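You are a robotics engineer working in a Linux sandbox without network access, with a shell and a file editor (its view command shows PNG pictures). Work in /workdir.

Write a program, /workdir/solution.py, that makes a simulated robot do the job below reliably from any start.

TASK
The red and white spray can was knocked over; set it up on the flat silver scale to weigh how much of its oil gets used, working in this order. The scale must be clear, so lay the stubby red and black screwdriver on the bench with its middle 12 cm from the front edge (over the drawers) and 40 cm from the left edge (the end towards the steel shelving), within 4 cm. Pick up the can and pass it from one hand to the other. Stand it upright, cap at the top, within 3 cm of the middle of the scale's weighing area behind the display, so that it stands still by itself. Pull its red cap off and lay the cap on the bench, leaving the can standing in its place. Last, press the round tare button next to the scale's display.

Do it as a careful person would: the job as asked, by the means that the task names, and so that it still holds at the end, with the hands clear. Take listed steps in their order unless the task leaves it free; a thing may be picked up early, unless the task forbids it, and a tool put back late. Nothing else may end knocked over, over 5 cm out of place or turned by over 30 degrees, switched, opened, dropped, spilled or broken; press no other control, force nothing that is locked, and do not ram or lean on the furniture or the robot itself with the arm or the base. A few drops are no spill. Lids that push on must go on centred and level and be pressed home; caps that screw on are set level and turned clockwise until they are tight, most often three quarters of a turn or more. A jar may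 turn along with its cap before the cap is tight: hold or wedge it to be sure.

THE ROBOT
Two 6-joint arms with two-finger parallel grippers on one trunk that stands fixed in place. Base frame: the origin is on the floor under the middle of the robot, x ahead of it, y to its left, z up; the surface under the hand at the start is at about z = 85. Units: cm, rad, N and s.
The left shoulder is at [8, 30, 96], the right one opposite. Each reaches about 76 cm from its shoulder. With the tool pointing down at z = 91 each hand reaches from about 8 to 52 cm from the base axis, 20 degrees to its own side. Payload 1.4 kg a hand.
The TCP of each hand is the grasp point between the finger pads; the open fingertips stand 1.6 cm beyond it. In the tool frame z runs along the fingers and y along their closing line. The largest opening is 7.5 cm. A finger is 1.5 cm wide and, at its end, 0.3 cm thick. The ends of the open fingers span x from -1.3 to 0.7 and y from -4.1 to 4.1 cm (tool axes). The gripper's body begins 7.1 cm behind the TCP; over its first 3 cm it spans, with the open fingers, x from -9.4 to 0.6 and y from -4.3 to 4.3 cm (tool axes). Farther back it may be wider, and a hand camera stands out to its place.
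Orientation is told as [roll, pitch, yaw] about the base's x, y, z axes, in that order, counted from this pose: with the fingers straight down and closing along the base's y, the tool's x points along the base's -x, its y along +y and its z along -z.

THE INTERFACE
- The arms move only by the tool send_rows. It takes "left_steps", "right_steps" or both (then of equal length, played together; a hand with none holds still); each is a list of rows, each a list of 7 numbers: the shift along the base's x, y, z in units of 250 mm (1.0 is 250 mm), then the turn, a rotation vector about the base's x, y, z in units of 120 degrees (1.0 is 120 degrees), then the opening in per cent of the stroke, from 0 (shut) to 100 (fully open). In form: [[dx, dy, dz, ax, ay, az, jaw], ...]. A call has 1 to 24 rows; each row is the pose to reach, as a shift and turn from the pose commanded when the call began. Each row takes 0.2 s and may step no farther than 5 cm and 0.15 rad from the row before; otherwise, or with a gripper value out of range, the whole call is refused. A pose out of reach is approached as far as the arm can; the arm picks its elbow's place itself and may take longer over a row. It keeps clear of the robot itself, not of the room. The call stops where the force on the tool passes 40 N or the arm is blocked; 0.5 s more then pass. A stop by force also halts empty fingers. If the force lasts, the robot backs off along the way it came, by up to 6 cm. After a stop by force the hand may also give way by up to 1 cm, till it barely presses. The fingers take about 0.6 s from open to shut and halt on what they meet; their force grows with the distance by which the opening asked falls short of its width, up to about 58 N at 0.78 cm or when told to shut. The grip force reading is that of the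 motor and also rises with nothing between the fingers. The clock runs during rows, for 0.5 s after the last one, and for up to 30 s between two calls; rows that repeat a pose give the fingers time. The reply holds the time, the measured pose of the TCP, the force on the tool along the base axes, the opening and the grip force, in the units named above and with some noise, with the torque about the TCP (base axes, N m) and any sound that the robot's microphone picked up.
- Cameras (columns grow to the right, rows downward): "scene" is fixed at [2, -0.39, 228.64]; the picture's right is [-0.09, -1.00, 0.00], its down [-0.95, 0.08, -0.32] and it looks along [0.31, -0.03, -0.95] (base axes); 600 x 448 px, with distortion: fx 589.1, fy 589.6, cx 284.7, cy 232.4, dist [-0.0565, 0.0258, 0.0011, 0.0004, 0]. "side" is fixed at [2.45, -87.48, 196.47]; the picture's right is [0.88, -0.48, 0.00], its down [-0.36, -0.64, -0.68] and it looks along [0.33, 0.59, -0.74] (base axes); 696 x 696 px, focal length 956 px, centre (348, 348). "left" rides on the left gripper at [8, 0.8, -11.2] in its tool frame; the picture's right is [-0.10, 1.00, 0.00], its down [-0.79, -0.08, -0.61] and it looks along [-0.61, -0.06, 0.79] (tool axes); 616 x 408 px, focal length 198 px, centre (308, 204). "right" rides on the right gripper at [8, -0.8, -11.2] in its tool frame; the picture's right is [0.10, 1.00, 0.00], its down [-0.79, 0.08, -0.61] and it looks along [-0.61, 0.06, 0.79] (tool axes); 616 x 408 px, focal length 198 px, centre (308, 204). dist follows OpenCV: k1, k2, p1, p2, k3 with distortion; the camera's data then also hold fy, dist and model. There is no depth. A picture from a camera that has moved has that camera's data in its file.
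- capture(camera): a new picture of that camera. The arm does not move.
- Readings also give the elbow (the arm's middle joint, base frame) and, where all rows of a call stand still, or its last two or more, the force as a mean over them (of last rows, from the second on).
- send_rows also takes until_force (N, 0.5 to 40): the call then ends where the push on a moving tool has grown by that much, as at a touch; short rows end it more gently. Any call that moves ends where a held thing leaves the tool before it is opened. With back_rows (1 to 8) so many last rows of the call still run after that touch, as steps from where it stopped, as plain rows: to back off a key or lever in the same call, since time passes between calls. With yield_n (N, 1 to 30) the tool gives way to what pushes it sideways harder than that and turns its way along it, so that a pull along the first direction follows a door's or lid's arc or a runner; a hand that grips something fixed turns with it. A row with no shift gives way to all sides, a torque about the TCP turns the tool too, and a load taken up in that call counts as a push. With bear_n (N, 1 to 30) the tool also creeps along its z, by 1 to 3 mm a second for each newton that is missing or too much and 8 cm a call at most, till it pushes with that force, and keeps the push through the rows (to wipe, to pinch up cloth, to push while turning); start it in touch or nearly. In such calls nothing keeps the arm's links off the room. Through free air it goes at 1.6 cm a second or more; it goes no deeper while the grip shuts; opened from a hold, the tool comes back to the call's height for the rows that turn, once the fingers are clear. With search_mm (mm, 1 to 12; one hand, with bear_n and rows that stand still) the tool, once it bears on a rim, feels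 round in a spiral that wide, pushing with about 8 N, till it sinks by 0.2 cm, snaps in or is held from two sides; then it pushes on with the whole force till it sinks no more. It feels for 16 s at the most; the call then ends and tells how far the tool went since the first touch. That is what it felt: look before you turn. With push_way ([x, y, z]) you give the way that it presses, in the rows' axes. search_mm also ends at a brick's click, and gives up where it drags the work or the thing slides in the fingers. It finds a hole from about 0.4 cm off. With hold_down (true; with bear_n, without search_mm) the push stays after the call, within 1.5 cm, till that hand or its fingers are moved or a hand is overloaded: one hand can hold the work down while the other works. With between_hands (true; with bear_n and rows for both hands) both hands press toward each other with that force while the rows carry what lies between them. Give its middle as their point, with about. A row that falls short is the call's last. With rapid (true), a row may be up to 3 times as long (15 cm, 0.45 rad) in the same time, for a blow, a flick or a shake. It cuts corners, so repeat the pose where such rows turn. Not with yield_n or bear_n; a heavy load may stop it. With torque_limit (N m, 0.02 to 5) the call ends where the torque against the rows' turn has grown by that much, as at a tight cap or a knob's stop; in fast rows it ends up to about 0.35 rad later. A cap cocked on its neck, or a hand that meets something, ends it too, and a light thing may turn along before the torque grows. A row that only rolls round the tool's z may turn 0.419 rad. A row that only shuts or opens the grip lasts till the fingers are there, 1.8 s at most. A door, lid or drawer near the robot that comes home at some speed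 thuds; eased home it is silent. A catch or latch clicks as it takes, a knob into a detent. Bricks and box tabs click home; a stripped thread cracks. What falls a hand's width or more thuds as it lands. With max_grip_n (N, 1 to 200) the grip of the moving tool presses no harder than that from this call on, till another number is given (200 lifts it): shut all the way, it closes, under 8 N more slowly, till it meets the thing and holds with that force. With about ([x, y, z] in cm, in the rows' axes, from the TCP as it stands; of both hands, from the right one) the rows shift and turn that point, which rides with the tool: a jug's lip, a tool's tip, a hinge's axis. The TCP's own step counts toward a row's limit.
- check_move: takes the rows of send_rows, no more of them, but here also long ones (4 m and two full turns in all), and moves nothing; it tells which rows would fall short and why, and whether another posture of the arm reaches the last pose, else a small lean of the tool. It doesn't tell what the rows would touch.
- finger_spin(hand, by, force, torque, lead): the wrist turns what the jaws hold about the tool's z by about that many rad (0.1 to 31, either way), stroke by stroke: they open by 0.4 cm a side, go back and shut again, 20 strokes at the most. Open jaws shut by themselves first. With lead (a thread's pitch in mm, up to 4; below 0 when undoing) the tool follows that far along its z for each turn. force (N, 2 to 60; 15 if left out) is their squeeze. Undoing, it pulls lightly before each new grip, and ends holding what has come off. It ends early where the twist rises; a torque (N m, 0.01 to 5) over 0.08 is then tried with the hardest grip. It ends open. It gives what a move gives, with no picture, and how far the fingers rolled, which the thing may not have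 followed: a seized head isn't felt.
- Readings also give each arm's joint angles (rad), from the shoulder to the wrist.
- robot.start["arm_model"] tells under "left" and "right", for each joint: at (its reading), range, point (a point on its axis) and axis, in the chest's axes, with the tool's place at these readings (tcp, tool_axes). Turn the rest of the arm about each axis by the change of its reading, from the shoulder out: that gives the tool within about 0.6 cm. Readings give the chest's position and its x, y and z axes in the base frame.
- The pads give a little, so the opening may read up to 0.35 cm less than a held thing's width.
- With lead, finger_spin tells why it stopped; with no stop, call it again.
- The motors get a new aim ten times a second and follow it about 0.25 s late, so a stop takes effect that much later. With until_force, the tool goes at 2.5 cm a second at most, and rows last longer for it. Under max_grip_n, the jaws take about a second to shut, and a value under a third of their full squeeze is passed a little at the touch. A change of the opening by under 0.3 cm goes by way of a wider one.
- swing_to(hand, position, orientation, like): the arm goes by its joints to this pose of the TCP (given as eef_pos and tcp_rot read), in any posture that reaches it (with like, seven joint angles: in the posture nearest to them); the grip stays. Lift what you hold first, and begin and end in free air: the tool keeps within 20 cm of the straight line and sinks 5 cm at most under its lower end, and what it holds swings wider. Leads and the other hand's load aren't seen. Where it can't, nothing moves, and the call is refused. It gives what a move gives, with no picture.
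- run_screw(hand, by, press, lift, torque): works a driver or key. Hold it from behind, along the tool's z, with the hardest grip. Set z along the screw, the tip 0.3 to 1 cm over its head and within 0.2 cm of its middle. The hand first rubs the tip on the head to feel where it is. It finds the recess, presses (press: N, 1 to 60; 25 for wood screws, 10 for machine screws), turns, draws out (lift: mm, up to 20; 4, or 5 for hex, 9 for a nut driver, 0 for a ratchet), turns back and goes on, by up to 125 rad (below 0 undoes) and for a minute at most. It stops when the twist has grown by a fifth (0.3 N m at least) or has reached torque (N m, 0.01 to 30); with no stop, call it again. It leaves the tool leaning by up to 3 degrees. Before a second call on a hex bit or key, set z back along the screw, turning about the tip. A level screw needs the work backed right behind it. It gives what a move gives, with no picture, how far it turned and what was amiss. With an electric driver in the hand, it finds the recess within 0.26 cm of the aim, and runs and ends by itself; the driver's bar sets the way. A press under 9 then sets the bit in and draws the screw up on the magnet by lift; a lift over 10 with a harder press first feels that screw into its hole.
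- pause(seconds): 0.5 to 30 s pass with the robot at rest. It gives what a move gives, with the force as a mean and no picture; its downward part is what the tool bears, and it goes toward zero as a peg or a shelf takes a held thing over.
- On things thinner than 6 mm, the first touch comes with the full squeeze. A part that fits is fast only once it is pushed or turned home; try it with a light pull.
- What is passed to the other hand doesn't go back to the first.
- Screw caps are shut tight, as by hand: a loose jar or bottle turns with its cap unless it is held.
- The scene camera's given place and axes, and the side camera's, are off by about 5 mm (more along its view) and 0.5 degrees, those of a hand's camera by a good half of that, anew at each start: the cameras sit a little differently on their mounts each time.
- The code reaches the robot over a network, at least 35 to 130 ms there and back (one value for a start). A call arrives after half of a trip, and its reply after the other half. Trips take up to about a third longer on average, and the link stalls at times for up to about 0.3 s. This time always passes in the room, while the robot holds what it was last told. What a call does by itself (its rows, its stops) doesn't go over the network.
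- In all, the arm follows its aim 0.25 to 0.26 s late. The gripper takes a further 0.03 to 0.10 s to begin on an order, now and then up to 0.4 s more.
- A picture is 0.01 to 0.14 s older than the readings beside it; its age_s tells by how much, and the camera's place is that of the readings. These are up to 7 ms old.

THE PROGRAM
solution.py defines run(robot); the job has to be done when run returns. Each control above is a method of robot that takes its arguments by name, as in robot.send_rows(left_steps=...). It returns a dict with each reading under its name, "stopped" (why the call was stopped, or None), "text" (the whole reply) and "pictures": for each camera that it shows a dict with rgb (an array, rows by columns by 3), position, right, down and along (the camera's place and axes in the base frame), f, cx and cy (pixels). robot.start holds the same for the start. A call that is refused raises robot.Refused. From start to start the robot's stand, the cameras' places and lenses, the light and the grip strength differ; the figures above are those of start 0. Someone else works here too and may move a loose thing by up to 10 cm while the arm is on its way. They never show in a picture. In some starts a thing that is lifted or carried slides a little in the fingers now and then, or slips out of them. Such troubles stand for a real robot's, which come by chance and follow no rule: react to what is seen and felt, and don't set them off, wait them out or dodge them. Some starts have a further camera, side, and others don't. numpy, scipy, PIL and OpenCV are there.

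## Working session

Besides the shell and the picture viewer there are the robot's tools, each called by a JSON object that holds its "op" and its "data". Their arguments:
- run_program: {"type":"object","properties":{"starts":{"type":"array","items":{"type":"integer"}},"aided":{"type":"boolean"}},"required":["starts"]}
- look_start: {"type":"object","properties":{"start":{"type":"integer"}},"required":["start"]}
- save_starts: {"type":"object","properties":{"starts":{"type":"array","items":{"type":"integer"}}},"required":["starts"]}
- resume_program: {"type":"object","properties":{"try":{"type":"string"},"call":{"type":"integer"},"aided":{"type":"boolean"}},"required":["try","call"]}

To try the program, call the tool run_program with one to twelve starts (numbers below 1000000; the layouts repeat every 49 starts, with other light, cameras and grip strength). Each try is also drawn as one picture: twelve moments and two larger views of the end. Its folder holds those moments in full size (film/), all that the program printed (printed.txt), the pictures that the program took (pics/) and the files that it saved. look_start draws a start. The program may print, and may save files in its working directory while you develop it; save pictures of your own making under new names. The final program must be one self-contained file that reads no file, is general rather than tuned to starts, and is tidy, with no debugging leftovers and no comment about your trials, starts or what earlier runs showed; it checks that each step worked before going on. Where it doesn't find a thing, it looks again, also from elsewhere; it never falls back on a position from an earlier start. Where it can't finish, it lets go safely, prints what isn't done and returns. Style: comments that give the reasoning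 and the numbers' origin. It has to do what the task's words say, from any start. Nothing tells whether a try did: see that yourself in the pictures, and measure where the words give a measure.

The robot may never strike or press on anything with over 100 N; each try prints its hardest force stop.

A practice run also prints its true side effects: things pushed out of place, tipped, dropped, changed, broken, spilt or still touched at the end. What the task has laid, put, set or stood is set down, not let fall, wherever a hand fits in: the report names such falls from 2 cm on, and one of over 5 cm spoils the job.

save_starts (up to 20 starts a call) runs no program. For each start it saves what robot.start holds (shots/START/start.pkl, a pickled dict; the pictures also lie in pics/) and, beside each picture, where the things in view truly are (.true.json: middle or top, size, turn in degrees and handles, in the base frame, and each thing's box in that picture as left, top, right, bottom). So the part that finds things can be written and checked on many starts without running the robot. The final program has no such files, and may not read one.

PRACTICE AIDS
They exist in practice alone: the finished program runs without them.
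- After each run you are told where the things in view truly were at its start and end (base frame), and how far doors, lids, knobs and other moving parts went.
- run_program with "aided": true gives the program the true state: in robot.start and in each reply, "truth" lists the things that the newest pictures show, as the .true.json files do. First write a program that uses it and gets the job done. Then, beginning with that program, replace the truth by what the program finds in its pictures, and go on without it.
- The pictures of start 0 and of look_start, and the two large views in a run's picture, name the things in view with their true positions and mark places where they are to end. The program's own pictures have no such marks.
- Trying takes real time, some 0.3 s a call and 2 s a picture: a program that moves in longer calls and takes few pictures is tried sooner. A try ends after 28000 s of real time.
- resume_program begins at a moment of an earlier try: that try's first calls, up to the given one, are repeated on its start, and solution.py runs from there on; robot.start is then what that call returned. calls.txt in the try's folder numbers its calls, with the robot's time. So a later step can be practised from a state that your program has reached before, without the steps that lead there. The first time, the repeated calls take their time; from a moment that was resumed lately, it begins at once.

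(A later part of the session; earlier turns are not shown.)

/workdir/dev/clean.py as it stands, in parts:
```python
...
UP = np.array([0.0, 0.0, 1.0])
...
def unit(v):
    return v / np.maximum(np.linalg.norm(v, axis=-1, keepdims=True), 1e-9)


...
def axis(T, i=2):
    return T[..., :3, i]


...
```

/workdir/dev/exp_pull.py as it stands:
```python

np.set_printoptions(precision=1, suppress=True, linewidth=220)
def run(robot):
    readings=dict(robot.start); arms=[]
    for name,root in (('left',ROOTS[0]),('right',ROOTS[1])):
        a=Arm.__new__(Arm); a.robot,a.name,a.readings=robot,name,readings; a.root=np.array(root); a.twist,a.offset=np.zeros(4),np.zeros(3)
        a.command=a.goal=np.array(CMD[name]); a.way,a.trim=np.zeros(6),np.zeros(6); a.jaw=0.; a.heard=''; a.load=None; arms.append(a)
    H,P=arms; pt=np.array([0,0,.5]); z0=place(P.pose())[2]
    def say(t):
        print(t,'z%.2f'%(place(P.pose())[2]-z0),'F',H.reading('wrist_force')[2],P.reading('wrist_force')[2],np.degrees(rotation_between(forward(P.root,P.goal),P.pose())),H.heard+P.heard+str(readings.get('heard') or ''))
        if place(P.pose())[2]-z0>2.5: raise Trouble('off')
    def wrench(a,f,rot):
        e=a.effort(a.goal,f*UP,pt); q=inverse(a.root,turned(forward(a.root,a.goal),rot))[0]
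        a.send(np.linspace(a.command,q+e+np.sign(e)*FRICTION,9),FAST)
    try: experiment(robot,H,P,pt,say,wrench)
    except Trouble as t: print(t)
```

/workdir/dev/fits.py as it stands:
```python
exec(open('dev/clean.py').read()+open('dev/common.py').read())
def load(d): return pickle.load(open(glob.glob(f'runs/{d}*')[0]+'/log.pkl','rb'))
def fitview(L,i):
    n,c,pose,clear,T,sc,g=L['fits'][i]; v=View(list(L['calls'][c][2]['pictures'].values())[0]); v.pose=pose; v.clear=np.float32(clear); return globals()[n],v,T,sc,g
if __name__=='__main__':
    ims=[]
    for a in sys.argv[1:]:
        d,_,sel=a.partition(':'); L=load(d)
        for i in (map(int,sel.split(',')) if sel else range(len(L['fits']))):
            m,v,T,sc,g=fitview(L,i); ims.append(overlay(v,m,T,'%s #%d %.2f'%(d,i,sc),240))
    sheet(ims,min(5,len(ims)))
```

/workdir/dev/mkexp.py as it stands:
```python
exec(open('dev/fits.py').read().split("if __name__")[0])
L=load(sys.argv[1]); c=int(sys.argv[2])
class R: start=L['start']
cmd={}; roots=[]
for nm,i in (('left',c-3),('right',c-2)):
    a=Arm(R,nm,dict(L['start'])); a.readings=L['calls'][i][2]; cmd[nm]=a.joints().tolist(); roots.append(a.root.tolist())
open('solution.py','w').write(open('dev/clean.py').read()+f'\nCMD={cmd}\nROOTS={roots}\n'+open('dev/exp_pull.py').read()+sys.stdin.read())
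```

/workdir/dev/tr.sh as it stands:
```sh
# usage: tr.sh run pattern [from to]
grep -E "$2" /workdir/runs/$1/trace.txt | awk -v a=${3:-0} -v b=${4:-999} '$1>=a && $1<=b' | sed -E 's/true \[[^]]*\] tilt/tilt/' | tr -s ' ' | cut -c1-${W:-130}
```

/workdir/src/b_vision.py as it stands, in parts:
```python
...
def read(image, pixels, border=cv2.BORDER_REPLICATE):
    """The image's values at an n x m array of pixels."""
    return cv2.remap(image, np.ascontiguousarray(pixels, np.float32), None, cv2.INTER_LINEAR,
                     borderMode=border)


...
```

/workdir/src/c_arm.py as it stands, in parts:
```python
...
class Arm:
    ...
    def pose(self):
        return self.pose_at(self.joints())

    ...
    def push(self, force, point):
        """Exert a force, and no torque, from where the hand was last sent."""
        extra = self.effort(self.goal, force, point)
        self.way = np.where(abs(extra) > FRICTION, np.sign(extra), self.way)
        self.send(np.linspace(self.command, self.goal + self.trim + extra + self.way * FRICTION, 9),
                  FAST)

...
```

{"op": "resume_program", "data": {"try": "014_start7", "call": 123}}

```text
start 7: the program ran to its end; ended at 250 s after 12 calls; force stops 0; side effects: lubricant can is still touched; lubricant can/cap is still touched; picture: runs/015_start7/film.png
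truly, at the start (base frame, cm): stubby screwdriver middle [57.8, -10.0, 88.4], turned -90.0 degrees; loading bench top [63.5, -12.5, 85.0], turned -90.0 degrees; penetrating oil can middle [59.4, -42.6, 88.3], turned -150.0 degrees; parts scale pan top [59.8, -10.0, 86.8], turned -90.0 degrees; parts scale tare button middle [49.4, -15.5, 86.9], slid to -0.0 (shut 0.0, open 0.2); oilstone middle [46.2, -43.2, 86.2], turned -1.0 degrees; tape measure middle [54.0, -25.0, 88.3], turned -90.0 degrees; sponge middle [55.0, 30.0, 86.6]; clamp drawer middle [50.1, -41.0, 72.1], slid to 0.0 (shut 0.0, open 38.0); tool drawer middle [50.1, 16.0, 72.1], slid to 0.0 (shut 0.0, open 38.0); job card middle [65.5, -36.0, 85.1], turned -86.0 degrees; parts scale middle [58.0, -10.0, 85.9], turned -90.0 degrees; aluminium offcut middle [64.2, 42.0, 86.1], turned -90.0 degrees; scrap tin middle [66.0, 41.0, 88.0], turned -90.0 degrees; lid middle [62.9, -48.9, 88.3], turned -150.0 degrees; aluminium offcut middle [67.8, 42.1, 85.9], turned -90.0 degrees
truly, at the end (base frame, cm): stubby screwdriver middle [43.9, 9.7, 86.6], turned -67.0 degrees; loading bench top [63.5, -12.5, 85.0], turned -90.0 degrees; penetrating oil can middle [59.9, -9.6, 94.9], turned 45.0 degrees; parts scale pan top [59.8, -10.0, 86.8], turned -90.0 degrees; parts scale tare button middle [49.4, -15.5, 86.9], slid to -0.0 (shut 0.0, open 0.2); lid middle [61.6, -8.7, 110.3], turned 48.0 degrees; parts scale middle [58.0, -10.0, 85.9], turned -90.0 degrees; chuck lever middle [63.9, 5.1, 89.6], turned to 90.3 degrees (shut 0.0, open 100.0); tape measure middle [54.0, -25.0, 88.3], turned -90.0 degrees; right chuck jaw middle [71.8, 7.2, 91.1], slid to 0.79 (shut 0.0, open 1.0); round aluminium slug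 middle [74.0, 11.0, 91.7], turned -87.0 degrees; round aluminium slug middle [80.8, -19.6, 87.0], turned -90.0 degrees; left chuck jaw middle [71.8, 14.8, 91.1], slid to 0.79 (shut 0.0, open 1.0); spoked aluminium wheel middle [85.5, -6.0, 86.4], turned -80.0 degrees; rear chuck jaw middle [78.4, 11.0, 91.1], slid to 0.79 (shut 0.0, open 1.0); round aluminium slug middle [80.8, -27.0, 87.0], turned -40.0 degrees
truly, parts that move: parts scale tare button slides from 0 (shut) to 2 (open) mm: -0 at the start, -0 to -0 on the way, -0 at the end; clamp drawer slides from 0 (shut) to 380 (open) mm: 0 at the start, 0 to 0 on the way, 0 at the end; tool drawer slides from 0 (shut) to 380 (open) mm: 0 at the start, 0 to 0 on the way, 0 at the end; chuck lever turns from 0 (shut) to 100 (open) degrees: 90.3 at the start, 90.3 to 90.3 on the way, 90.3 at the end; right chuck jaw slides from 0 (shut) to 10 (open) mm: 7.9 at the start, 7.9 to 7.9 on the way, 7.9 at the end; left chuck jaw slides from 0 (shut) to 10 (open) mm: 7.9 at the start, 7.9 to 7.9 on the way, 7.9 at the end; rear chuck jaw slides from 0 (shut) to 10 (open) mm: 7.9 at the start, 7.9 to 7.9 on the way, 7.9 at the end
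h6 z-0.01 F 7.8 2.4 [-0.  -0.1 -0.1] 
p5 z0.23 F 7.2 -3.7 [ 0.1 -0.4 -0.2] 
  pause z0.23 F 6.7 -4.8 [ 0.1 -0.4 -0.2] 
p6 z0.27 F 5.8 -8.0 [ 0.1 -0.5  0. ] 
  pause z0.27 F 6.9 -7.6 [ 0.1 -0.5  0.1] 
p7 z0.30 F 6.2 -9.2 [ 0.2 -0.6 -0.2] 
  pause z0.32 F 6.9 -7.1 [ 0.1 -0.6 -0.2] 
p7.5 z0.34 F 6.1 -10.6 [ 0.1 -0.6  0.1] 
  pause z0.34 F 6.2 -8.0 [ 0.1 -0.6 -0. ] 
p8 z0.36 F 6.1 -9.2 [ 0.2 -0.7  0. ] 
  pause z0.36 F 7.0 -9.5 [ 0.1 -0.7  0. ] 
p8.5 z8.16 F 7.1 0.2 [  3.7 -14.3   1.7] poppop
off
```

```bash
cd /workdir; python dev/mkexp.py 014_start7 123 <<'EOF'
def experiment(robot,H,P,pt,say,wrench):
    H.push(-5*UP,pt); say('h5')
    P.push(5*UP,pt); say('p5')
    way=unit(axis(P.pose())*[1,1,0])
    for d in (4,-4,8,-8,0):
        wrench(P,5,np.radians(d)*UP); say('twist%s'%d)
    for d in (2,-2,4,-4,7,-7,0):
        wrench(P,5,np.radians(d)*way); say('rock%s'%d)
EOF
```

```text
(no output)
```

{"op": "resume_program", "data": {"try": "014_start7", "call": 123}}

```text
start 7: the program ran to its end; ended at 235 s after 3 calls; force stops 0; side effects: lubricant can is still touched; lubricant can/cap is still touched; picture: runs/016_start7/film.png
truly, at the start (base frame, cm): stubby screwdriver middle [57.8, -10.0, 88.4], turned -90.0 degrees; loading bench top [63.5, -12.5, 85.0], turned -90.0 degrees; penetrating oil can middle [59.4, -42.6, 88.3], turned -150.0 degrees; parts scale pan top [59.8, -10.0, 86.8], turned -90.0 degrees; parts scale tare button middle [49.4, -15.5, 86.9], slid to -0.0 (shut 0.0, open 0.2); oilstone middle [46.2, -43.2, 86.2], turned -1.0 degrees; tape measure middle [54.0, -25.0, 88.3], turned -90.0 degrees; sponge middle [55.0, 30.0, 86.6]; clamp drawer middle [50.1, -41.0, 72.1], slid to 0.0 (shut 0.0, open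 38.0); tool drawer middle [50.1, 16.0, 72.1], slid to 0.0 (shut 0.0, open 38.0); job card middle [65.5, -36.0, 85.1], turned -86.0 degrees; parts scale middle [58.0, -10.0, 85.9], turned -90.0 degrees; aluminium offcut middle [64.2, 42.0, 86.1], turned -90.0 degrees; scrap tin middle [66.0, 41.0, 88.0], turned -90.0 degrees; lid middle [62.9, -48.9, 88.3], turned -150.0 degrees; aluminium offcut middle [67.8, 42.1, 85.9], turned -90.0 degrees
truly, at the end (base frame, cm): stubby screwdriver middle [43.9, 9.7, 86.6], turned -67.0 degrees; loading bench top [63.5, -12.5, 85.0], turned -90.0 degrees; penetrating oil can middle [59.9, -9.6, 94.9], turned 45.0 degrees; parts scale pan top [59.8, -10.0, 86.8], turned -90.0 degrees; parts scale tare button middle [49.4, -15.5, 86.9], slid to -0.0 (shut 0.0, open 0.2); lid middle [61.1, -8.8, 106.7], turned 51.0 degrees; parts scale middle [58.0, -10.0, 85.9], turned -90.0 degrees; chuck lever middle [63.9, 5.1, 89.6], turned to 90.3 degrees (shut 0.0, open 100.0); tape measure middle [54.0, -25.0, 88.3], turned -90.0 degrees; right chuck jaw middle [71.8, 7.2, 91.1], slid to 0.79 (shut 0.0, open 1.0); round aluminium slug middle [74.0, 11.0, 91.7], turned -87.0 degrees; round aluminium slug middle [80.8, -19.6, 87.0], turned -90.0 degrees; left chuck jaw middle [71.8, 14.8, 91.1], slid to 0.79 (shut 0.0, open 1.0); spoked aluminium wheel middle [85.5, -6.0, 86.4], turned -80.0 degrees; rear chuck jaw middle [78.4, 11.0, 91.1], slid to 0.79 (shut 0.0, open 1.0); round aluminium slug middle [80.8, -27.0, 87.0], turned -40.0 degrees
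truly, parts that move: parts scale tare button slides from 0 (shut) to 2 (open) mm: -0 at the start, -0 to -0 on the way, -0 at the end; clamp drawer slides from 0 (shut) to 380 (open) mm: 0 at the start, 0 to 0 on the way, 0 at the end; tool drawer slides from 0 (shut) to 380 (open) mm: 0 at the start, 0 to 0 on the way, 0 at the end; chuck lever turns from 0 (shut) to 100 (open) degrees: 90.3 at the start, 90.3 to 90.3 on the way, 90.3 at the end; right chuck jaw slides from 0 (shut) to 10 (open) mm: 7.9 at the start, 7.9 to 7.9 on the way, 7.9 at the end; left chuck jaw slides from 0 (shut) to 10 (open) mm: 7.9 at the start, 7.9 to 7.9 on the way, 7.9 at the end; rear chuck jaw slides from 0 (shut) to 10 (open) mm: 7.9 at the start, 7.9 to 7.9 on the way, 7.9 at the end
h5 z-0.01 F 7.4 2.3 [-0.  -0.1 -0.2] 
p5 z0.23 F 6.7 -6.0 [ 0.1 -0.4 -0.1] 
twist4 z4.61 F 6.2 1.7 [ 2.  -8.6  5.1] poppop
off
```

```bash
cd /workdir; cat > dev/t12.py <<'EOF'
exec(open('dev/fits.py').read().split("if __name__")[0])
for d in ('013_start3','014_start9','014_start7'):
    L=load(d); C=L['calls']
    i=[k for k,c in enumerate(C) if c[2]['stopped']][0]
    f=lambda a,b,key:np.mean([c[2][key] for c in C[a:b] if key in c[2]],axis=0)
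    print(d,i,[(f(i-12,i,k),f(i,i+12,k)) for k in ('right_wrist_force','right_torque','right_eef_pos')])
EOF
python dev/t12.py; for r in 014_start6 014_start8 014_start9; do echo $r; n=$(grep -m1 '= stand_can' runs/$r/trace.txt | awk '{print $1}'); W=140 sh dev/tr.sh $r 'FIT.*screw|TROUB|jaws 0.0|set_down' 17 $n; done
```

```text
013_start3 28 [(array([1.98, 0.14, 1.42]), array([-0.09, -0.02, -0.39])), (array([-0.01, -0.04,  0.02]), array([ 0.02, -0.01,  0.02])), (array([ 30.5 , -37.66, 105.54]), array([ 30.48, -37.64, 105.51]))]
014_start9 29 [(array([ 1.43, -0.02,  0.81]), array([ 0.37,  0.2 , -0.16])), (array([-0.03, -0.03, -0.02]), array([-0.  ,  0.01,  0.  ])), (array([ 30.81, -40.15, 105.03]), array([ 30.81, -40.14, 104.99]))]
014_start7 28 [(array([1.71, 0.01, 1.25]), array([-0.13,  0.12, -0.11])), (array([-0.02, -0.02, -0.04]), array([0., 0., 0.])), (array([ 30.27, -39.51, 105.26]), array([ 30.25, -39.51, 105.24]))]
014_start6
 19 FIT#5 screwdriver 0.55 [62.8 -0.3 88.5] az-92 p-0 search tilt 0 est-true [-0.15 -0.01 0.1 ]
 21 FIT#6 screwdriver 0.62 [63.3 -0.6 88.1] az-93 p2 moved [ 0.38 -0.36 -0.59] tilt 0 est-true [ 0.23 -0.37 -0.49]
 24 FIT#7 screwdriver 0.55 [56.3 1.9 88.5] az-86 p1 moved [-6.44 2.53 0.58] tilt 22 est-true [0.19 0.26 0.08]
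 24 TROUBLE the screwdriver is not where it was
 29 FIT#10 screwdriver 0.51 [56.1 1.6 88.5] az-86 p-0 search tilt 22 est-true [ 0.03 -0.01 0.1 ]
 31 FIT#11 screwdriver 0.59 [56.2 1.5 88.3] az-87 p2 moved [ 0.07 -0.1 -0.35] tilt 22 est-true [ 0.1 -0.11 -0.25]
 34 FIT#12 screwdriver 0.49 [56.2 1.4 88.1] az-83 p3 moved [ 0.31 -0.15 -0.29] tilt 22 est-true [ 0.41 -0.25 -0.54]
 37 l jaws 0.0 3.46 53.2 [56.3 -0.2 88.4] az-79 p40
 39 FIT#13 screwdriver 0.57 [55.9 3.2 91.7] az-87 p3 moved [ 0.02 -0.29 0.05] tilt 22 est-true [ 0.17 -0.12 -0.14]
 41 FIT#14 screwdriver 0.58 [46.8 19.8 90.2] az-55 p2 moved [0. 0.04 0.19] tilt 18 est-true [ 0.45 0.17 -0.01]
 47 l set_down [47.6 18.4 87.3] az-50 p44 err [ 0.48 -0.04 0.5 ] [-0.1 0.1 -0. ] sp9.8 w 3.46
 53 FIT#15 screwdriver 0.54 [46.4 20. 86.5] az-57 p-1 moved [-0.48 0.19 -0.16] tilt 22 est-true [-0.07 0.23 -0.06]
014_start8
 19 FIT#5 screwdriver 0.49 [52.9 -0.5 88.5] az-92 p-0 search tilt 0 est-true [-0.1 -0.23 0.1 ]
 21 FIT#6 screwdriver 0.59 [52.8 -0.5 88.2] az-92 p1 moved [-0.07 -0.05 -0.37] tilt 0 est-true [-0.17 -0.28 -0.27]
 24 FIT#7 screwdriver 0.54 [59.6 -0.4 88.4] az-62 p1 moved [9.18 0.64 0.26] tilt 42 est-true [ 1.81 -0.14 -0.11]
 24 TROUBLE the screwdriver is not where it was
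 29 FIT#10 screwdriver 0.50 [59.8 0. 88.5] az-92 p-0 search tilt 42 est-true [-0.32 -0.23 0. ]
 31 FIT#11 screwdriver 0.56 [60.1 -0.2 88.3] az-92 p2 moved [ 0.24 -0.19 -0.37] tilt 42 est-true [-0.07 -0.42 -0.37]
 34 FIT#12 screwdriver 0.41 [ 62.2 -15.4 88.5] az94 p0 moved [ 1.96 -5.77 0.33] tilt 42 est-true [ 1.88 -6.2 -0.05]
 34 TROUBLE the screwdriver is not where it was
 39 FIT#15 screwdriver 0.50 [59.8 0. 88.5] az-92 p-0 search tilt 42 est-true [-0.31 -0.23 0. ]
 41 FIT#16 screwdriver 0.56 [60.1 -0.1 88.2] az-93 p1 moved [ 0.23 -0.11 -0.38] tilt 42 est-true [-0.08 -0.34 -0.38]
 44 FIT#17 screwdriver 0.49 [ 62.5 -13.4 86.8] az-80 p0 moved [ 3.36 -13.29 -1.37] tilt 42 est-true [ 3.28 -13.63 -1.75]
 44 TROUBLE the screwdriver is not where it was
 49 FIT#20 screwdriver 0.50 [59.8 0. 88.5] az-92 p-0 search tilt 42 est-true [-0.32 -0.23 0. ]
 51 FIT#21 screwdriver 0.57 [60.1 -0.1 88.2] az-92 p2 moved [ 0.24 -0.1 -0.4 ] tilt 42 est-true [-0.08 -0.32 -0.4 ]
 54 FIT#22 screwdriver 0.40 [ 61.1 -13.6 88.5] az101 p0 moved [ 0.25 -4.09 0.39] tilt 42 est-true [ 0.18 -4.41 -0.02]
 54 TROUBLE the screwdriver is not where it was
 59 FIT#25 screwdriver 0.50 [59.8 0. 88.5] az-92 p-0 search tilt 42 est-true [-0.32 -0.23 0. ]
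 61 FIT#26 screwdriver 0.56 [60.1 -0.1 88.3] az-92 p2 moved [ 0.27 -0.1 -0.38] tilt 42 est-true [-0.05 -0.33 -0.38]
 64 FIT#27 screwdriver 0.49 [60. -0.4 88.3] az-87 p1 moved [ 0.33 -0.34 0.07] tilt 42 est-true [ 0.29 -0.67 -0.31]
 68 l jaws 0.0 3.19 52.9 [60.3 -2. 89. ] az-72 p37
 70 FIT#28 screwdriver 0.48 [60.2 -1.6 92.1] az-93 p-9 moved [ 0.6 -3.46 1.89] tilt 57 est-true [-0.33 -3.75 1.58]
 72 FIT#29 screwdriver 0.48 [39.1 18.8 90.4] az-80 p3 moved [ 0.07 -0.59 -0. ] tilt 62 est-true [ 0.81 -4.77 0.13]
 75 l set_down [38.1 21.5 87.7] az-62 p52 err [ 0.51 -0.26 0.13] [ 0.5 0.9 -0.3] sp8.0 w 3.21
 81 FIT#30 screwdriver 0.61 [37. 24.5 86.7] az-75 p2 moved [-1.57 5.09 -0.17] tilt 78 est-true [-0.84 -0.38 0.13]
 81 TROUBLE the screwdriver doesn't lie in its place
 86 FIT#31 screwdriver 0.62 [37.1 24.5 86.5] az-74 p4 moved [ 0.21 0.04 -0.32] tilt 78 est-true [-0.63 -0.34 -0.19]
 88 FIT#32 screwdriver 0.63 [37.1 24.6 86.6] az-73 p5 moved [0.07 0.08 0. ] tilt 78 est-true [-0.56 -0.26 -0.19]
 91 FIT#33 screwdriver 0.51 [37.2 24.7 86.5] az-71 p5 moved [ 0.25 0.2 -0.05] tilt 78 est-true [-0.31 -0.07 -0.24]
 94 l jaws 0.0 3.08 53.3 [37.8 22.6 86.9] az-74 p70
 96 FIT#34 screwdriver 0.62 [37.1 24.5 90.5] az-73 p22 moved [ 0.14 -0.57 -1.84] tilt 78 est-true [-0.33 -0.58 -2.01]
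 98 FIT#35 screwdriver 0.60 [38.2 19.2 89.6] az-70 p1 moved [-0. -0.02 -0.1 ] tilt 82 est-true [-0.07 -1.11 -1.49]
101 l set_down [38.5 18.7 87.8] az-70 p47 err [ 0.63 -0.29 0.18] [ 0.6 1.1 -0.6] sp8.3 w 3.08
107 FIT#36 screwdriver 0.59 [37.6 18.9 86.5] az-68 p-0 moved [-0.42 -0.38 -0.22] tilt 78 est-true [-0.59 -0.35 0.08]
014_start9
 19 FIT#5 screwdriver 0.62 [58.1 -0.1 88.5] az-92 p-0 search tilt 0 est-true [0.12 0.11 0.1 ]
 21 FIT#6 screwdriver 0.61 [58.1 -0.2 88.2] az-93 p2 moved [-0.08 -0.08 -0.43] tilt 0 est-true [ 0.04 0.03 -0.33]
 24 FIT#7 screwdriver 0.56 [58.3 -0.6 88.3] az-98 p3 moved [-0.23 -0.33 -0.01] tilt 0 est-true [-0.19 -0.3 -0.34]
 27 l jaws 0.0 3.62 52.0 [57.9 -1.9 88.8] az-80 p32
 29 FIT#8 screwdriver 0.56 [57.4 1.7 90.8] az-93 p2 moved [-0.03 -0.46 0.21] tilt 1 est-true [ 0.16 -0.07 -0.09]
 30 TROUBLE the left hand stopped: stopped in row 19 (left hand): the held thing left the tool; the commanded pose is now the measured one
 35 FIT#11 screwdriver 0.63 [45.7 8.3 86.7] az-8 p-0 search tilt 0 est-true [0.26 0.06 0.1 ]
 38 FIT#12 screwdriver 0.55 [45.4 8.4 86.6] az-7 p1 moved [-0.29 0.21 -0.14] tilt 0 est-true [-0.03 0.27 -0.04]
 41 FIT#13 screwdriver 0.50 [45.4 8.3 86.7] az-8 p2 moved [-0. -0.16 0.01] tilt 0 est-true [-0.04 0.11 -0.03]
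 45 l jaws 0.0 3.47 52.0 [47.1 8.3 86.9] az-7 p55
 47 FIT#14 screwdriver 0.59 [44.4 8.6 90.3] az-7 p6 moved [ 0.56 -0.06 -0.45] tilt 1 est-true [ 0.47 0.04 -0.46]
 49 FIT#15 screwdriver 0.60 [40.5 13.2 89.5] az15 p1 moved [-0.03 -0.03 -0.05] tilt 5 est-true [ 0.49 0.19 -0.5 ]
 52 l set_down [41.6 13.7 87.1] az15 p49 err [0.31 0.23 0.23] [-0.2 0.9 0.6] sp9.7 w 3.47
 58 FIT#16 screwdriver 0.58 [40.1 13.7 86.5] az15 p1 moved [-0.32 0.35 -0.3 ] tilt 0 est-true [ 0.1 0.37 -0.2 ]
```

```bash
cd /workdir; wc src/*; cat src/a_geom.py src/c_arm.py
```

```text
  222  1215  8933 src/a_geom.py
  518  3378 26661 src/b_vision.py
  252  1475 12967 src/c_arm.py
  602  3391 29459 src/d_job.py
 1594  9459 78020 total
"""Clear the scale, stand the spray can on it by way of a hand-over, uncap it and tare.

The scene camera says roughly where things are. Each grip is then aimed by the camera of the
hand that makes it, by fitting a model of the thing to its picture: the can leaves only 0.45 cm
a side between the open fingers, less than the arms' readings are off.

Lengths are in cm and angles in rad, unless a name or a comment says degrees. A pose is a 4 x 4
matrix in the base frame; most functions also take a stack of them, to rate many at once.
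"""
import copy

import cv2
import numpy as np
from scipy.optimize import least_squares
from scipy.spatial import ConvexHull
from scipy.spatial.transform import Rotation

BENCH_Z = 85.0                      # given with the task
GOAL_FROM_FRONT, GOAL_FROM_LEFT = 12.0, 40.0

# Sizes of the things, measured in pictures. The scale's frame lies in the middle of its top,
# with x pointing away from the display.
SCALE_HALF = np.array([11.0, 8.5])
SCALE_HEIGHT = 1.8
PAN = np.array([1.8, 0.0, 0.0])     # middle of the area behind the display
DISPLAY = np.array([-8.6, 0.0, 0.0])
DISPLAY_HALF = np.array([1.2, 3.0])
TARE = np.array([-8.6, -5.5, 0.25])
TARE_RADIUS = 0.9
# Round things have z along their axis, from the can's foot, the cap's rim or the handle's butt.
CAN_RADIUS, CAN_LENGTH = 3.3, 17.6
CAP_SEAT, CAP_LENGTH = 13.0, 4.6
NOZZLE_TOP = 16.2
DRIVER_RADIUS, DRIVER_LENGTH, HANDLE_MIDDLE = 1.7, 9.5, 2.3
CLUTTER_HEIGHT = 7.5                # the tape measure, the stamp and the chuck's lever are lower

STROKE = 7.5                        # largest opening of the jaws
UP = np.array([0.0, 0.0, 1.0])


class Trouble(Exception):
    """A step did not work; it may be tried again after a fresh look."""


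class NoWay(Trouble):
    """None of the poses that would serve is in reach and clear."""


# ---------------------------------------------------------------------------------- geometry

def unit(v):
    return v / np.maximum(np.linalg.norm(v, axis=-1, keepdims=True), 1e-9)


def shift(x=0.0, y=0.0, z=0.0):
    """The pose(s) that only shift."""
    offset = np.stack(np.broadcast_arrays(x, y, z), -1)
    T = np.tile(np.eye(4), offset.shape[:-1] + (1, 1))
    T[..., :3, 3] = offset
    return T


def turn(x=0.0, y=0.0, z=0.0):
    """The pose(s) that only turn, by this rotation vector."""
    vector = np.stack(np.broadcast_arrays(x, y, z), -1).astype(float)
    T = np.tile(np.eye(4), vector.shape[:-1] + (1, 1))
    T[..., :3, :3] = Rotation.from_rotvec(vector.reshape(-1, 3)).as_matrix().reshape(
        vector.shape + (3,))
    return T


def place(T):
    return T[..., :3, 3]


def axis(T, i=2):
    return T[..., :3, i]


def moved(T, by):
    """T shifted along the base axes."""
    return shift(*np.moveaxis(np.asarray(by, float), -1, 0)) @ T


def turned(T, by):
    """T turned on the spot about the base axes."""
    out = turn(*np.moveaxis(np.asarray(by, float), -1, 0)) @ T
    out[..., :3, 3] = place(T)
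    return out


def apply(T, points):
    """Points (n x 3) of the frame T, in the frame that T is given in."""
    return np.asarray(points, float) @ np.swapaxes(T[..., :3, :3], -1, -2) + T[..., None, :3, 3]


def at(T, point):
    return apply(T, [point])[..., 0, :]


def rotation_between(A, B):
    """The rotation vector about the base axes that turns A into B."""
    return Rotation.from_matrix(B[..., :3, :3] @ np.swapaxes(A[..., :3, :3], -1, -2)).as_rotvec()


def heading(v):
    return np.arctan2(v[..., 1], v[..., 0])


def lean(T):
    """Degrees between a thing's axis and the vertical."""
    return np.degrees(np.arccos(np.clip(T[..., 2, 2], -1, 1)))


def aim(azimuth, pitch, roll=0.0):
    """A tool that points along azimuth and pitch below the horizon, its camera underneath."""
    return turn(z=azimuth) @ turn(y=np.pi / 2 + pitch) @ turn(z=roll)


def lying(azimuth):
    """A round thing with its axis level along azimuth and its x pointing down."""
    return aim(azimuth, 0.0)


def grid(*values):
    """Every combination of the values, as flat arrays."""
    return [g.ravel() for g in np.meshgrid(*values, indexing="ij")]


def degrees(first, last, step):
    return np.radians(np.arange(first, last + step / 2, step))


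def ramp(x, low, high):
    return np.clip((x - low) / (high - low), 0, 1)


# -------------------------------------------------------------------------------- kinematics

# Link sizes and joint ranges as robot.start["arm_model"] gives them. The joints are counted so
# that both arms are alike: swivel, shoulder, elbow, wrist pitch, wrist yaw, roll.
SHOULDER_OUT, SHOULDER_Z = 2.0, 96.0
UPPER_ARM, FOREARM, ELBOW_BEND, WRIST_LINK = 26.39, 25.22, 0.240, 7.41
WRIST_TO_TCP = np.array([4.4, 0.0, 16.63])
JOINT_LOW = np.array([-2.58, -1.53, 0.03, -1.535, -1.535, -2.06])
JOINT_HIGH = np.array([2.58, 2.06, 3.05, 1.535, 1.535, 2.06])
COMMAND_LOW, COMMAND_HIGH = JOINT_LOW + [0.02, 0.02, 0.38, 0.02, 0.02, 0.02], JOINT_HIGH - 0.02


def forward(root, q):
    """Tool pose(s) of the arm whose swivel axis stands at root."""
    swivel, shoulder, elbow, pitch, yaw, roll = np.moveaxis(q, -1, 0)
    return (shift(*root, SHOULDER_Z) @ turn(z=swivel) @ shift(x=SHOULDER_OUT)
            @ turn(y=shoulder) @ shift(z=UPPER_ARM) @ turn(y=elbow - ELBOW_BEND) @ shift(z=FOREARM)
            @ turn(y=pitch + ELBOW_BEND) @ shift(z=WRIST_LINK) @ turn(x=yaw) @ turn(z=roll)
            @ shift(*WRIST_TO_TCP))


def inverse(root, T):
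    """Joint angles for tool pose(s), and the cm to spare (below 0: out of reach)."""
    wrist = at(T, -WRIST_TO_TCP) - [*root, SHOULDER_Z]
    swivel = heading(wrist)
    local = turn(z=-swivel) @ T
    slope = np.arctan2(local[..., 0, 2], local[..., 2, 2]) % (2 * np.pi)
    yaw = -np.arcsin(np.clip(local[..., 1, 2], -1, 1))
    roll = np.arctan2(local[..., 1, 0], local[..., 1, 1])
    out = np.hypot(wrist[..., 0], wrist[..., 1]) - SHOULDER_OUT - WRIST_LINK * np.sin(slope)
    up = wrist[..., 2] - WRIST_LINK * np.cos(slope)
    span = np.hypot(out, up)
    bend = np.arccos(np.clip(
        (span ** 2 - UPPER_ARM ** 2 - FOREARM ** 2) / (2 * UPPER_ARM * FOREARM), -1, 1))
    shoulder = np.arctan2(out, up) - np.arctan2(
        FOREARM * np.sin(bend), UPPER_ARM + FOREARM * np.cos(bend))
    elbow = bend + ELBOW_BEND
    q = np.stack([swivel, shoulder, elbow, slope - shoulder - elbow, yaw, roll], -1)
    # A joint's last rad counts as 10 cm, about the lever that a wrist joint has.
    spare = np.minimum(10 * np.minimum(q - JOINT_LOW, JOINT_HIGH - q).min(-1),
                       UPPER_ARM + FOREARM - span)
    return q, spare


def joint_axes(q):
    """Columns: the four directions that the joints turn about (three of them are parallel)."""
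    link = turn(z=q[..., 0]) @ turn(y=q[..., 1:4].sum(-1))
    return np.stack([np.broadcast_to(UP, axis(link).shape), axis(link, 1), axis(link, 0),
                     axis(link @ turn(x=q[..., 4]))], -1)


# -------------------------------------------------------------------------------------- hand

# The hand in the tool frame, from the given sizes and from pictures of it. A finger is a wedge,
# straight on the camera's side, that widens and thickens towards its root.
FINGER_SECTIONS = [(1.6, -0.9, 0.3), (-2.0, -4.2, 1.1), (-4.0, -6.0, 2.4), (-5.5, -9.4, 2.9),
                   (-6.6, -9.4, 2.9)]       # z, x of the slanted edge, thickness
FINGER_EDGE = 0.7                           # x of the straight edge
HAND_BODY = np.array(grid([-9.4, 0.6], [-4.3, 4.3], [-10.1, -6.6])).T
HAND_CAMERA = np.array([(x, y, z) for y in (-1.8, 1.8) for x, z in (
    (8.9, -10.5), (10.3, -12.0), (8.8, -13.5), (4.0, -12.5))])
WRIST = np.array(grid([-7.3, -1.5], [-2.9, 2.9], [-20.0, -10.1])).T


def finger_pieces(opening):
    """Both fingers as convex pieces, each given by its corners."""
    return [np.array([(x, side * (opening / 2 + y), z) for z, slant, thickness in pair
                      for x in (FINGER_EDGE, slant) for y in (0, thickness)])
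            for side in (1, -1) for pair in zip(FINGER_SECTIONS, FINGER_SECTIONS[1:])]


def hand_points(opening):
    """The hand's corners, and enough points between that nothing fits between them."""
    corners = np.unique(np.vstack(finger_pieces(opening) + [HAND_BODY, HAND_CAMERA, WRIST]), axis=0)
    return np.vstack([corners, np.array(grid([-9.4, -4.4, 0.6], [-2.0, 2.0], [-6.6])).T])


def hands_gap(poses):
    """The distance between two open hands, one at each of the poses in the other's frame;
    below 0 where they overlap."""
    pieces = finger_pieces(STROKE) + [HAND_BODY, HAND_CAMERA]
    edges = np.vstack([np.linspace(piece[:4], piece[4:], 7).reshape(-1, 3) for piece in pieces])
    points = np.concatenate([apply(poses, edges), apply(np.linalg.inv(poses), edges)], -2)
    faces = [np.unique(ConvexHull(piece).equations.round(6), axis=0) for piece in pieces]
    return np.min([(points @ f[:, :3].T + f[:, 3]).max(-1).min(-1) for f in faces], axis=0)


# -------------------------------------------------------------------------------------- arms

# The joints act as springs with dry friction. The numbers come from how far the readings trail
# the commands, with and without a known weight in the hand.
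STIFFNESS = 100 * np.array([80.0, 80.0, 80.0, 10.0, 10.0, 10.0])        # N cm per rad
FRICTION = np.radians([0.2, 0.57, 0.42, 0.3, 0.3, 0.3])
TWIST_SPREAD = np.radians([0.5, 2.0, 2.0, 3.0])     # of the readings' error about joint_axes
FAST, SLOW = 4.0, 1.2                               # cm a row
LEEWAY = 1.6                                        # the jaws open by this much to let go


class Arm:
    """One arm with its camera. The poses that it takes and gives are where the tool truly is,
    as far as its pictures have shown how that differs from the readings."""

    def __init__(self, robot, name, readings):
        self.robot, self.name, self.readings = robot, name, readings
        self.root = np.array(robot.start["arm_model"][name]["point"][0][:2])
        self.side = np.sign(self.root[1])
        # Out of the scene camera's way and over all that stands on the bench.
        self.home = moved(aim(0.35 * self.side, 1.05), [31, 40 * self.side, BENCH_Z + 20])
        self.camera = np.linalg.inv(self.read_pose()) @ View(robot.start["pictures"][name]).pose
        self.room = np.eye(4)                   # a frame whose axes run along the bench's sides
        self.mounts, self.levels = [], []       # what pictures showed of the fingers and the room
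        self.twist, self.offset = np.zeros(4), np.zeros(3)
        self.command = self.goal = self.joints()
        self.way, self.trim = np.zeros(6), np.zeros(6)
        self.adrift = False                     # a call was cut short: the command is a guess
        self.jaw = 100.0
        self.heard = ""
        self.load, self.held = None, None       # the model of what it holds, and its pose in it

    def reading(self, what):
        return self.readings[f"{self.name}_{what}"]

    def read_pose(self):
        roll, pitch, yaw = self.reading("tcp_rot")
        return (shift(*self.reading("eef_pos")) @ turn(z=yaw) @ turn(y=pitch) @ turn(x=roll)
                @ turn(y=np.pi))

    def joints(self):
        return inverse(self.root, self.read_pose())[0]

    def pose_at(self, q):
        return moved(turned(forward(self.root, q), joint_axes(q) @ self.twist), self.offset)

    def pose(self):
        return self.pose_at(self.joints())

    def solve(self, T):
        T = moved(T, -self.offset)
        q, spare = inverse(self.root, T)
        for _ in range(3):
            q, spare = inverse(self.root, turned(T, -joint_axes(q) @ self.twist))
        return q, spare

    # Seeing

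    def look(self):
        """A picture with its camera's true pose. Each also improves the arm's calibration."""
        view = View(self.robot.capture(camera=self.name)["pictures"][self.name])
        tool = view.pose @ np.linalg.inv(self.camera)
        q, opening = inverse(self.root, tool)[0], self.reading("grip_width")
        if self.jaw == 100 and len(self.mounts) < 3:
            seen, score = FINGERS.fit(view, tool, (0.25, 0.25, 0.25, 0.3, 0.3, 0.3))
            if score > 0.4:
                error = np.linalg.inv(seen) @ tool
                self.mounts.append(np.r_[place(error), rotation_between(np.eye(4), error)])
        mount = np.median(self.mounts or [np.zeros(6)], axis=0)
        camera = shift(*mount[:3]) @ turn(*mount[3:]) @ self.camera

        view.pose = self.pose_at(q) @ camera
        for corners in finger_pieces(opening) + [HAND_BODY]:
            view.hide(apply(self.pose_at(q), corners))
        lack = level_by_room(view, self.room, np.radians([3.0 if len(self.levels) < 3 else 0.7] * 3))
        if lack is not None:
            self.levels.append((joint_axes(q), joint_axes(q) @ self.twist + lack))
            axes, errors = map(np.array, zip(*self.levels))
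            # One picture is good to 0.3 degrees, but now and then it is misled.
            self.twist = least_squares(
                lambda twist: np.r_[((axes @ twist - errors) / np.radians(0.3)).ravel(),
                                    0.5 * twist / TWIST_SPREAD], self.twist, loss="soft_l1").x
        view.pose = self.pose_at(q) @ camera
        return view

    # Moving

    def send(self, commands, speed):
        """Play a path of joint commands as rows, gathering and losing speed gently."""
        commands = np.vstack([self.command, np.clip(commands, COMMAND_LOW, COMMAND_HIGH)])
        poses = forward(self.root, commands)
        rows_needed = np.cumsum(np.r_[0, 1e-6 + np.maximum(
            np.linalg.norm(np.diff(place(poses), axis=0), axis=1) / speed,
            np.linalg.norm(rotation_between(poses[:-1], poses[1:]), axis=1) / (0.033 * speed))])
        count = int(1.5 * rows_needed[-1]) + 1      # the peak speed is 1.5 times the mean
        t = np.minimum(np.arange(1, count + 2) / count, 1)      # and a row to come to rest
        eased = (3 - 2 * t) * t ** 2 * rows_needed[-1]
        path = np.array([np.interp(eased, rows_needed, joint) for joint in commands.T]).T
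        for part in np.array_split(path, (len(path) + 23) // 24):
            start, poses = forward(self.root, self.command), forward(self.root, part)
            rows = np.c_[(place(poses) - place(start)) / 25,
                         rotation_between(start, poses) / np.radians(120), [self.jaw] * len(part)]
            try:
                reply = self.robot.send_rows(**{f"{self.name}_steps": rows.tolist()})
            except self.robot.Refused as refusal:
                raise Trouble(f"a move of the {self.name} hand was refused: {refusal}")
            self.readings.update(reply)
            self.heard += str(reply.get("heard") or "")
            self.command = part[-1]
            if reply["stopped"]:
                self.command = self.goal = self.joints()
                self.adrift = True
                raise Trouble(f"the {self.name} hand stopped: {reply['stopped']}")

    def effort(self, q, force, point):
        """How far the command must lie beyond q for the tool to exert force at a point of it."""
        nudged = at(forward(self.root, q[..., None, :] + 1e-4 * np.eye(6)), point)
        levers = (nudged - at(forward(self.root, q), point)[..., None, :]) / 1e-4
        return levers @ force / STIFFNESS

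    def follow(self, poses, speed):
        """Go through the poses, commanding beyond them by what friction and the load take."""
        path, spare = self.solve(poses)
        if spare[-1] < 0:
            raise Trouble(f"the {self.name} hand can't reach where it has to go")
        commands = path + self.trim
        for command, step in zip(commands, np.diff(path, axis=0, prepend=[self.joints()])):
            self.way = np.clip(self.way + step / 0.002, -1, 1)
            command += self.way * FRICTION
        if self.load:
            commands += self.effort(path, self.load.newtons * UP, at(self.held, self.load.middle))
        self.goal = path[-1]
        self.send(commands, speed)

    def move(self, goal, speed=SLOW):
        """Go along a straight line."""
        start = self.pose()
        offset = place(goal) - place(start)
        count = 2 + int(np.linalg.norm(offset) / 0.3)
        t = np.arange(1, count + 1)[:, None] / count
        self.follow(moved(turned(start, t * rotation_between(start, goal)), t * offset), speed)

    def settle(self, goal):
        """Go to goal and make up what the readings still lack, above all across the jaws."""
        for _ in range(4):
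            self.move(goal)
            error = np.linalg.inv(goal) @ self.pose()
            if (abs(place(error)) < [0.25, 0.12, 0.25]).all() and lean(error) < 1:
                break
            if np.linalg.norm(place(error)) > 1.5:
                raise Trouble(f"the {self.name} hand is held up by something")
            self.trim += 0.5 * (self.goal - self.joints())

    def travel(self, goal, heights):
        """Go to a far pose evenly in all joints, so within their ranges, but raised wherever
        the hand or its load would pass less than 3 cm over something."""
        self.trim = np.zeros(6)
        poses = self.pose_at(np.linspace(self.joints(), self.solve(goal)[0], 60))
        outline = hand_points(self.reading("grip_width"))
        if self.load:
            outline = np.vstack([outline, self.load.hull(self.held)])
        points = apply(poses, outline)
        gap = (points[..., 2] - heights.near(points, 2.5)).min(1)
        run = np.cumsum(np.r_[0, np.linalg.norm(np.diff(points[..., :2], axis=0), axis=2).max(1)])
        # The two ends are taken as free. Near them the path climbs at 2 in 1.
        wanted = np.minimum(3.0, np.minimum(gap[0] + 2 * run, gap[-1] + 2 * (run[-1] - run)))
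        lift = np.maximum(0, (wanted - gap - abs(run[:, None] - run)).max(1))
        t = np.linspace(0, 1, 8)[1:, None]
        self.follow(np.concatenate([moved(poses[0], t * lift[0] * UP),
                                    moved(poses, lift[:, None] * UP),
                                    moved(goal, (1 - t) * lift[-1] * UP)]), FAST)
        if self.adrift and not self.load:       # after a free move the readings tell the command
            self.command, self.adrift = self.joints() + self.way * FRICTION, False

    def push(self, force, point):
        """Exert a force, and no torque, from where the hand was last sent."""
        extra = self.effort(self.goal, force, point)
        self.way = np.where(abs(extra) > FRICTION, np.sign(extra), self.way)
        self.send(np.linspace(self.command, self.goal + self.trim + extra + self.way * FRICTION, 9),
                  FAST)

    def relax(self):
        """Stop pushing, so that the hand doesn't spring away when it lets go."""
        self.goal, self.way, self.trim = self.joints(), np.zeros(6), np.zeros(6)
        self.send(np.linspace(self.command, self.goal, 9), SLOW)

    def set_jaws(self, opening):
        jaw = float(np.clip(100 * opening / STROKE, 0, 100))
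        if jaw != self.jaw:
            self.jaw = jaw
            self.send(self.command[None], SLOW)

    def grip(self, model, thing):
        """Shut on a round thing. The jaws centre the can and the cap and turn them square."""
        self.set_jaws(0)
        inside = np.linalg.inv(self.pose()) @ thing
        x, y, z = axis(inside)
        skew, off = (-np.arcsin(y), inside[1, 3]) if model is DRIVER else (0.0, 0.0)
        self.load = model
        self.held = shift(inside[0, 3], off, inside[2, 3]) @ turn(y=np.arctan2(x, z)) @ turn(x=skew)
        if not self.holds():
            raise Trouble(f"the {self.name} hand missed the {model.name}")

    def holds(self):
        """Whether the opening still matches the load; if not, the load is forgotten."""
        if self.load and not 0.7 < self.reading("grip_width") / (2 * self.load.radius) < 1.3:
            self.load = None
        return self.load is not None

    def slid(self, view):
        """The pose that fits a picture best, of those into which the load can slide and swivel
        between the pads."""
        x, z, swivel = grid(np.arange(-4, 4.1, 0.5), np.arange(-2, 2.1, 0.5), degrees(-30, 30, 3))
        poses = self.pose() @ turn(y=swivel) @ shift(x, 0, z) @ self.held
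        return poses[self.load.rate(view, poses).argmax()]

    def check_load(self):
        """See that the load is still there, and how it lies in the hand now."""
        model = self.load
        if not self.holds():
            raise Trouble(f"the {model.name} slipped out of the {self.name} hand")
        view, spread = self.look(), (0.4, 0.05, 0.6, 0.5, 3, 0)
        thing, score = model.best_of(view, [(self.pose() @ self.held, spread),
                                            (self.slid(view), spread)])
        if score > SEEN:
            self.held = np.linalg.inv(self.pose()) @ thing

    def set_down(self, goal):
        """Lower the load to goal, and on until a light push no longer makes the hand sink."""
        self.settle(moved(goal, 1.2 * UP))
        for _ in range(5):
            self.move(goal)
            before = place(self.pose())[2]
            self.push((self.load.newtons - 3.0) * UP, at(self.held, self.load.middle))
            if before - place(self.pose())[2] < 0.6:    # in free air 3 N make it 1.2 cm or more
                return
            goal = moved(goal, -0.7 * UP)
        raise Trouble(f"the {self.load.name} found nothing to rest on")

    def let_go(self):
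        self.relax()
        self.load = None
        self.set_jaws(self.reading("grip_width") + LEEWAY)

    def withdraw(self, goal):
        """Go straight towards goal without turning, as far as the arm can."""
        start = self.pose()
        poses = moved(start, np.linspace(0, 1, 30)[:, None] * (place(goal) - place(start)))
        reachable = np.cumprod(np.r_[True, self.solve(poses[1:])[1] > 0.3])
        self.move(poses[reachable.sum() - 1])
```

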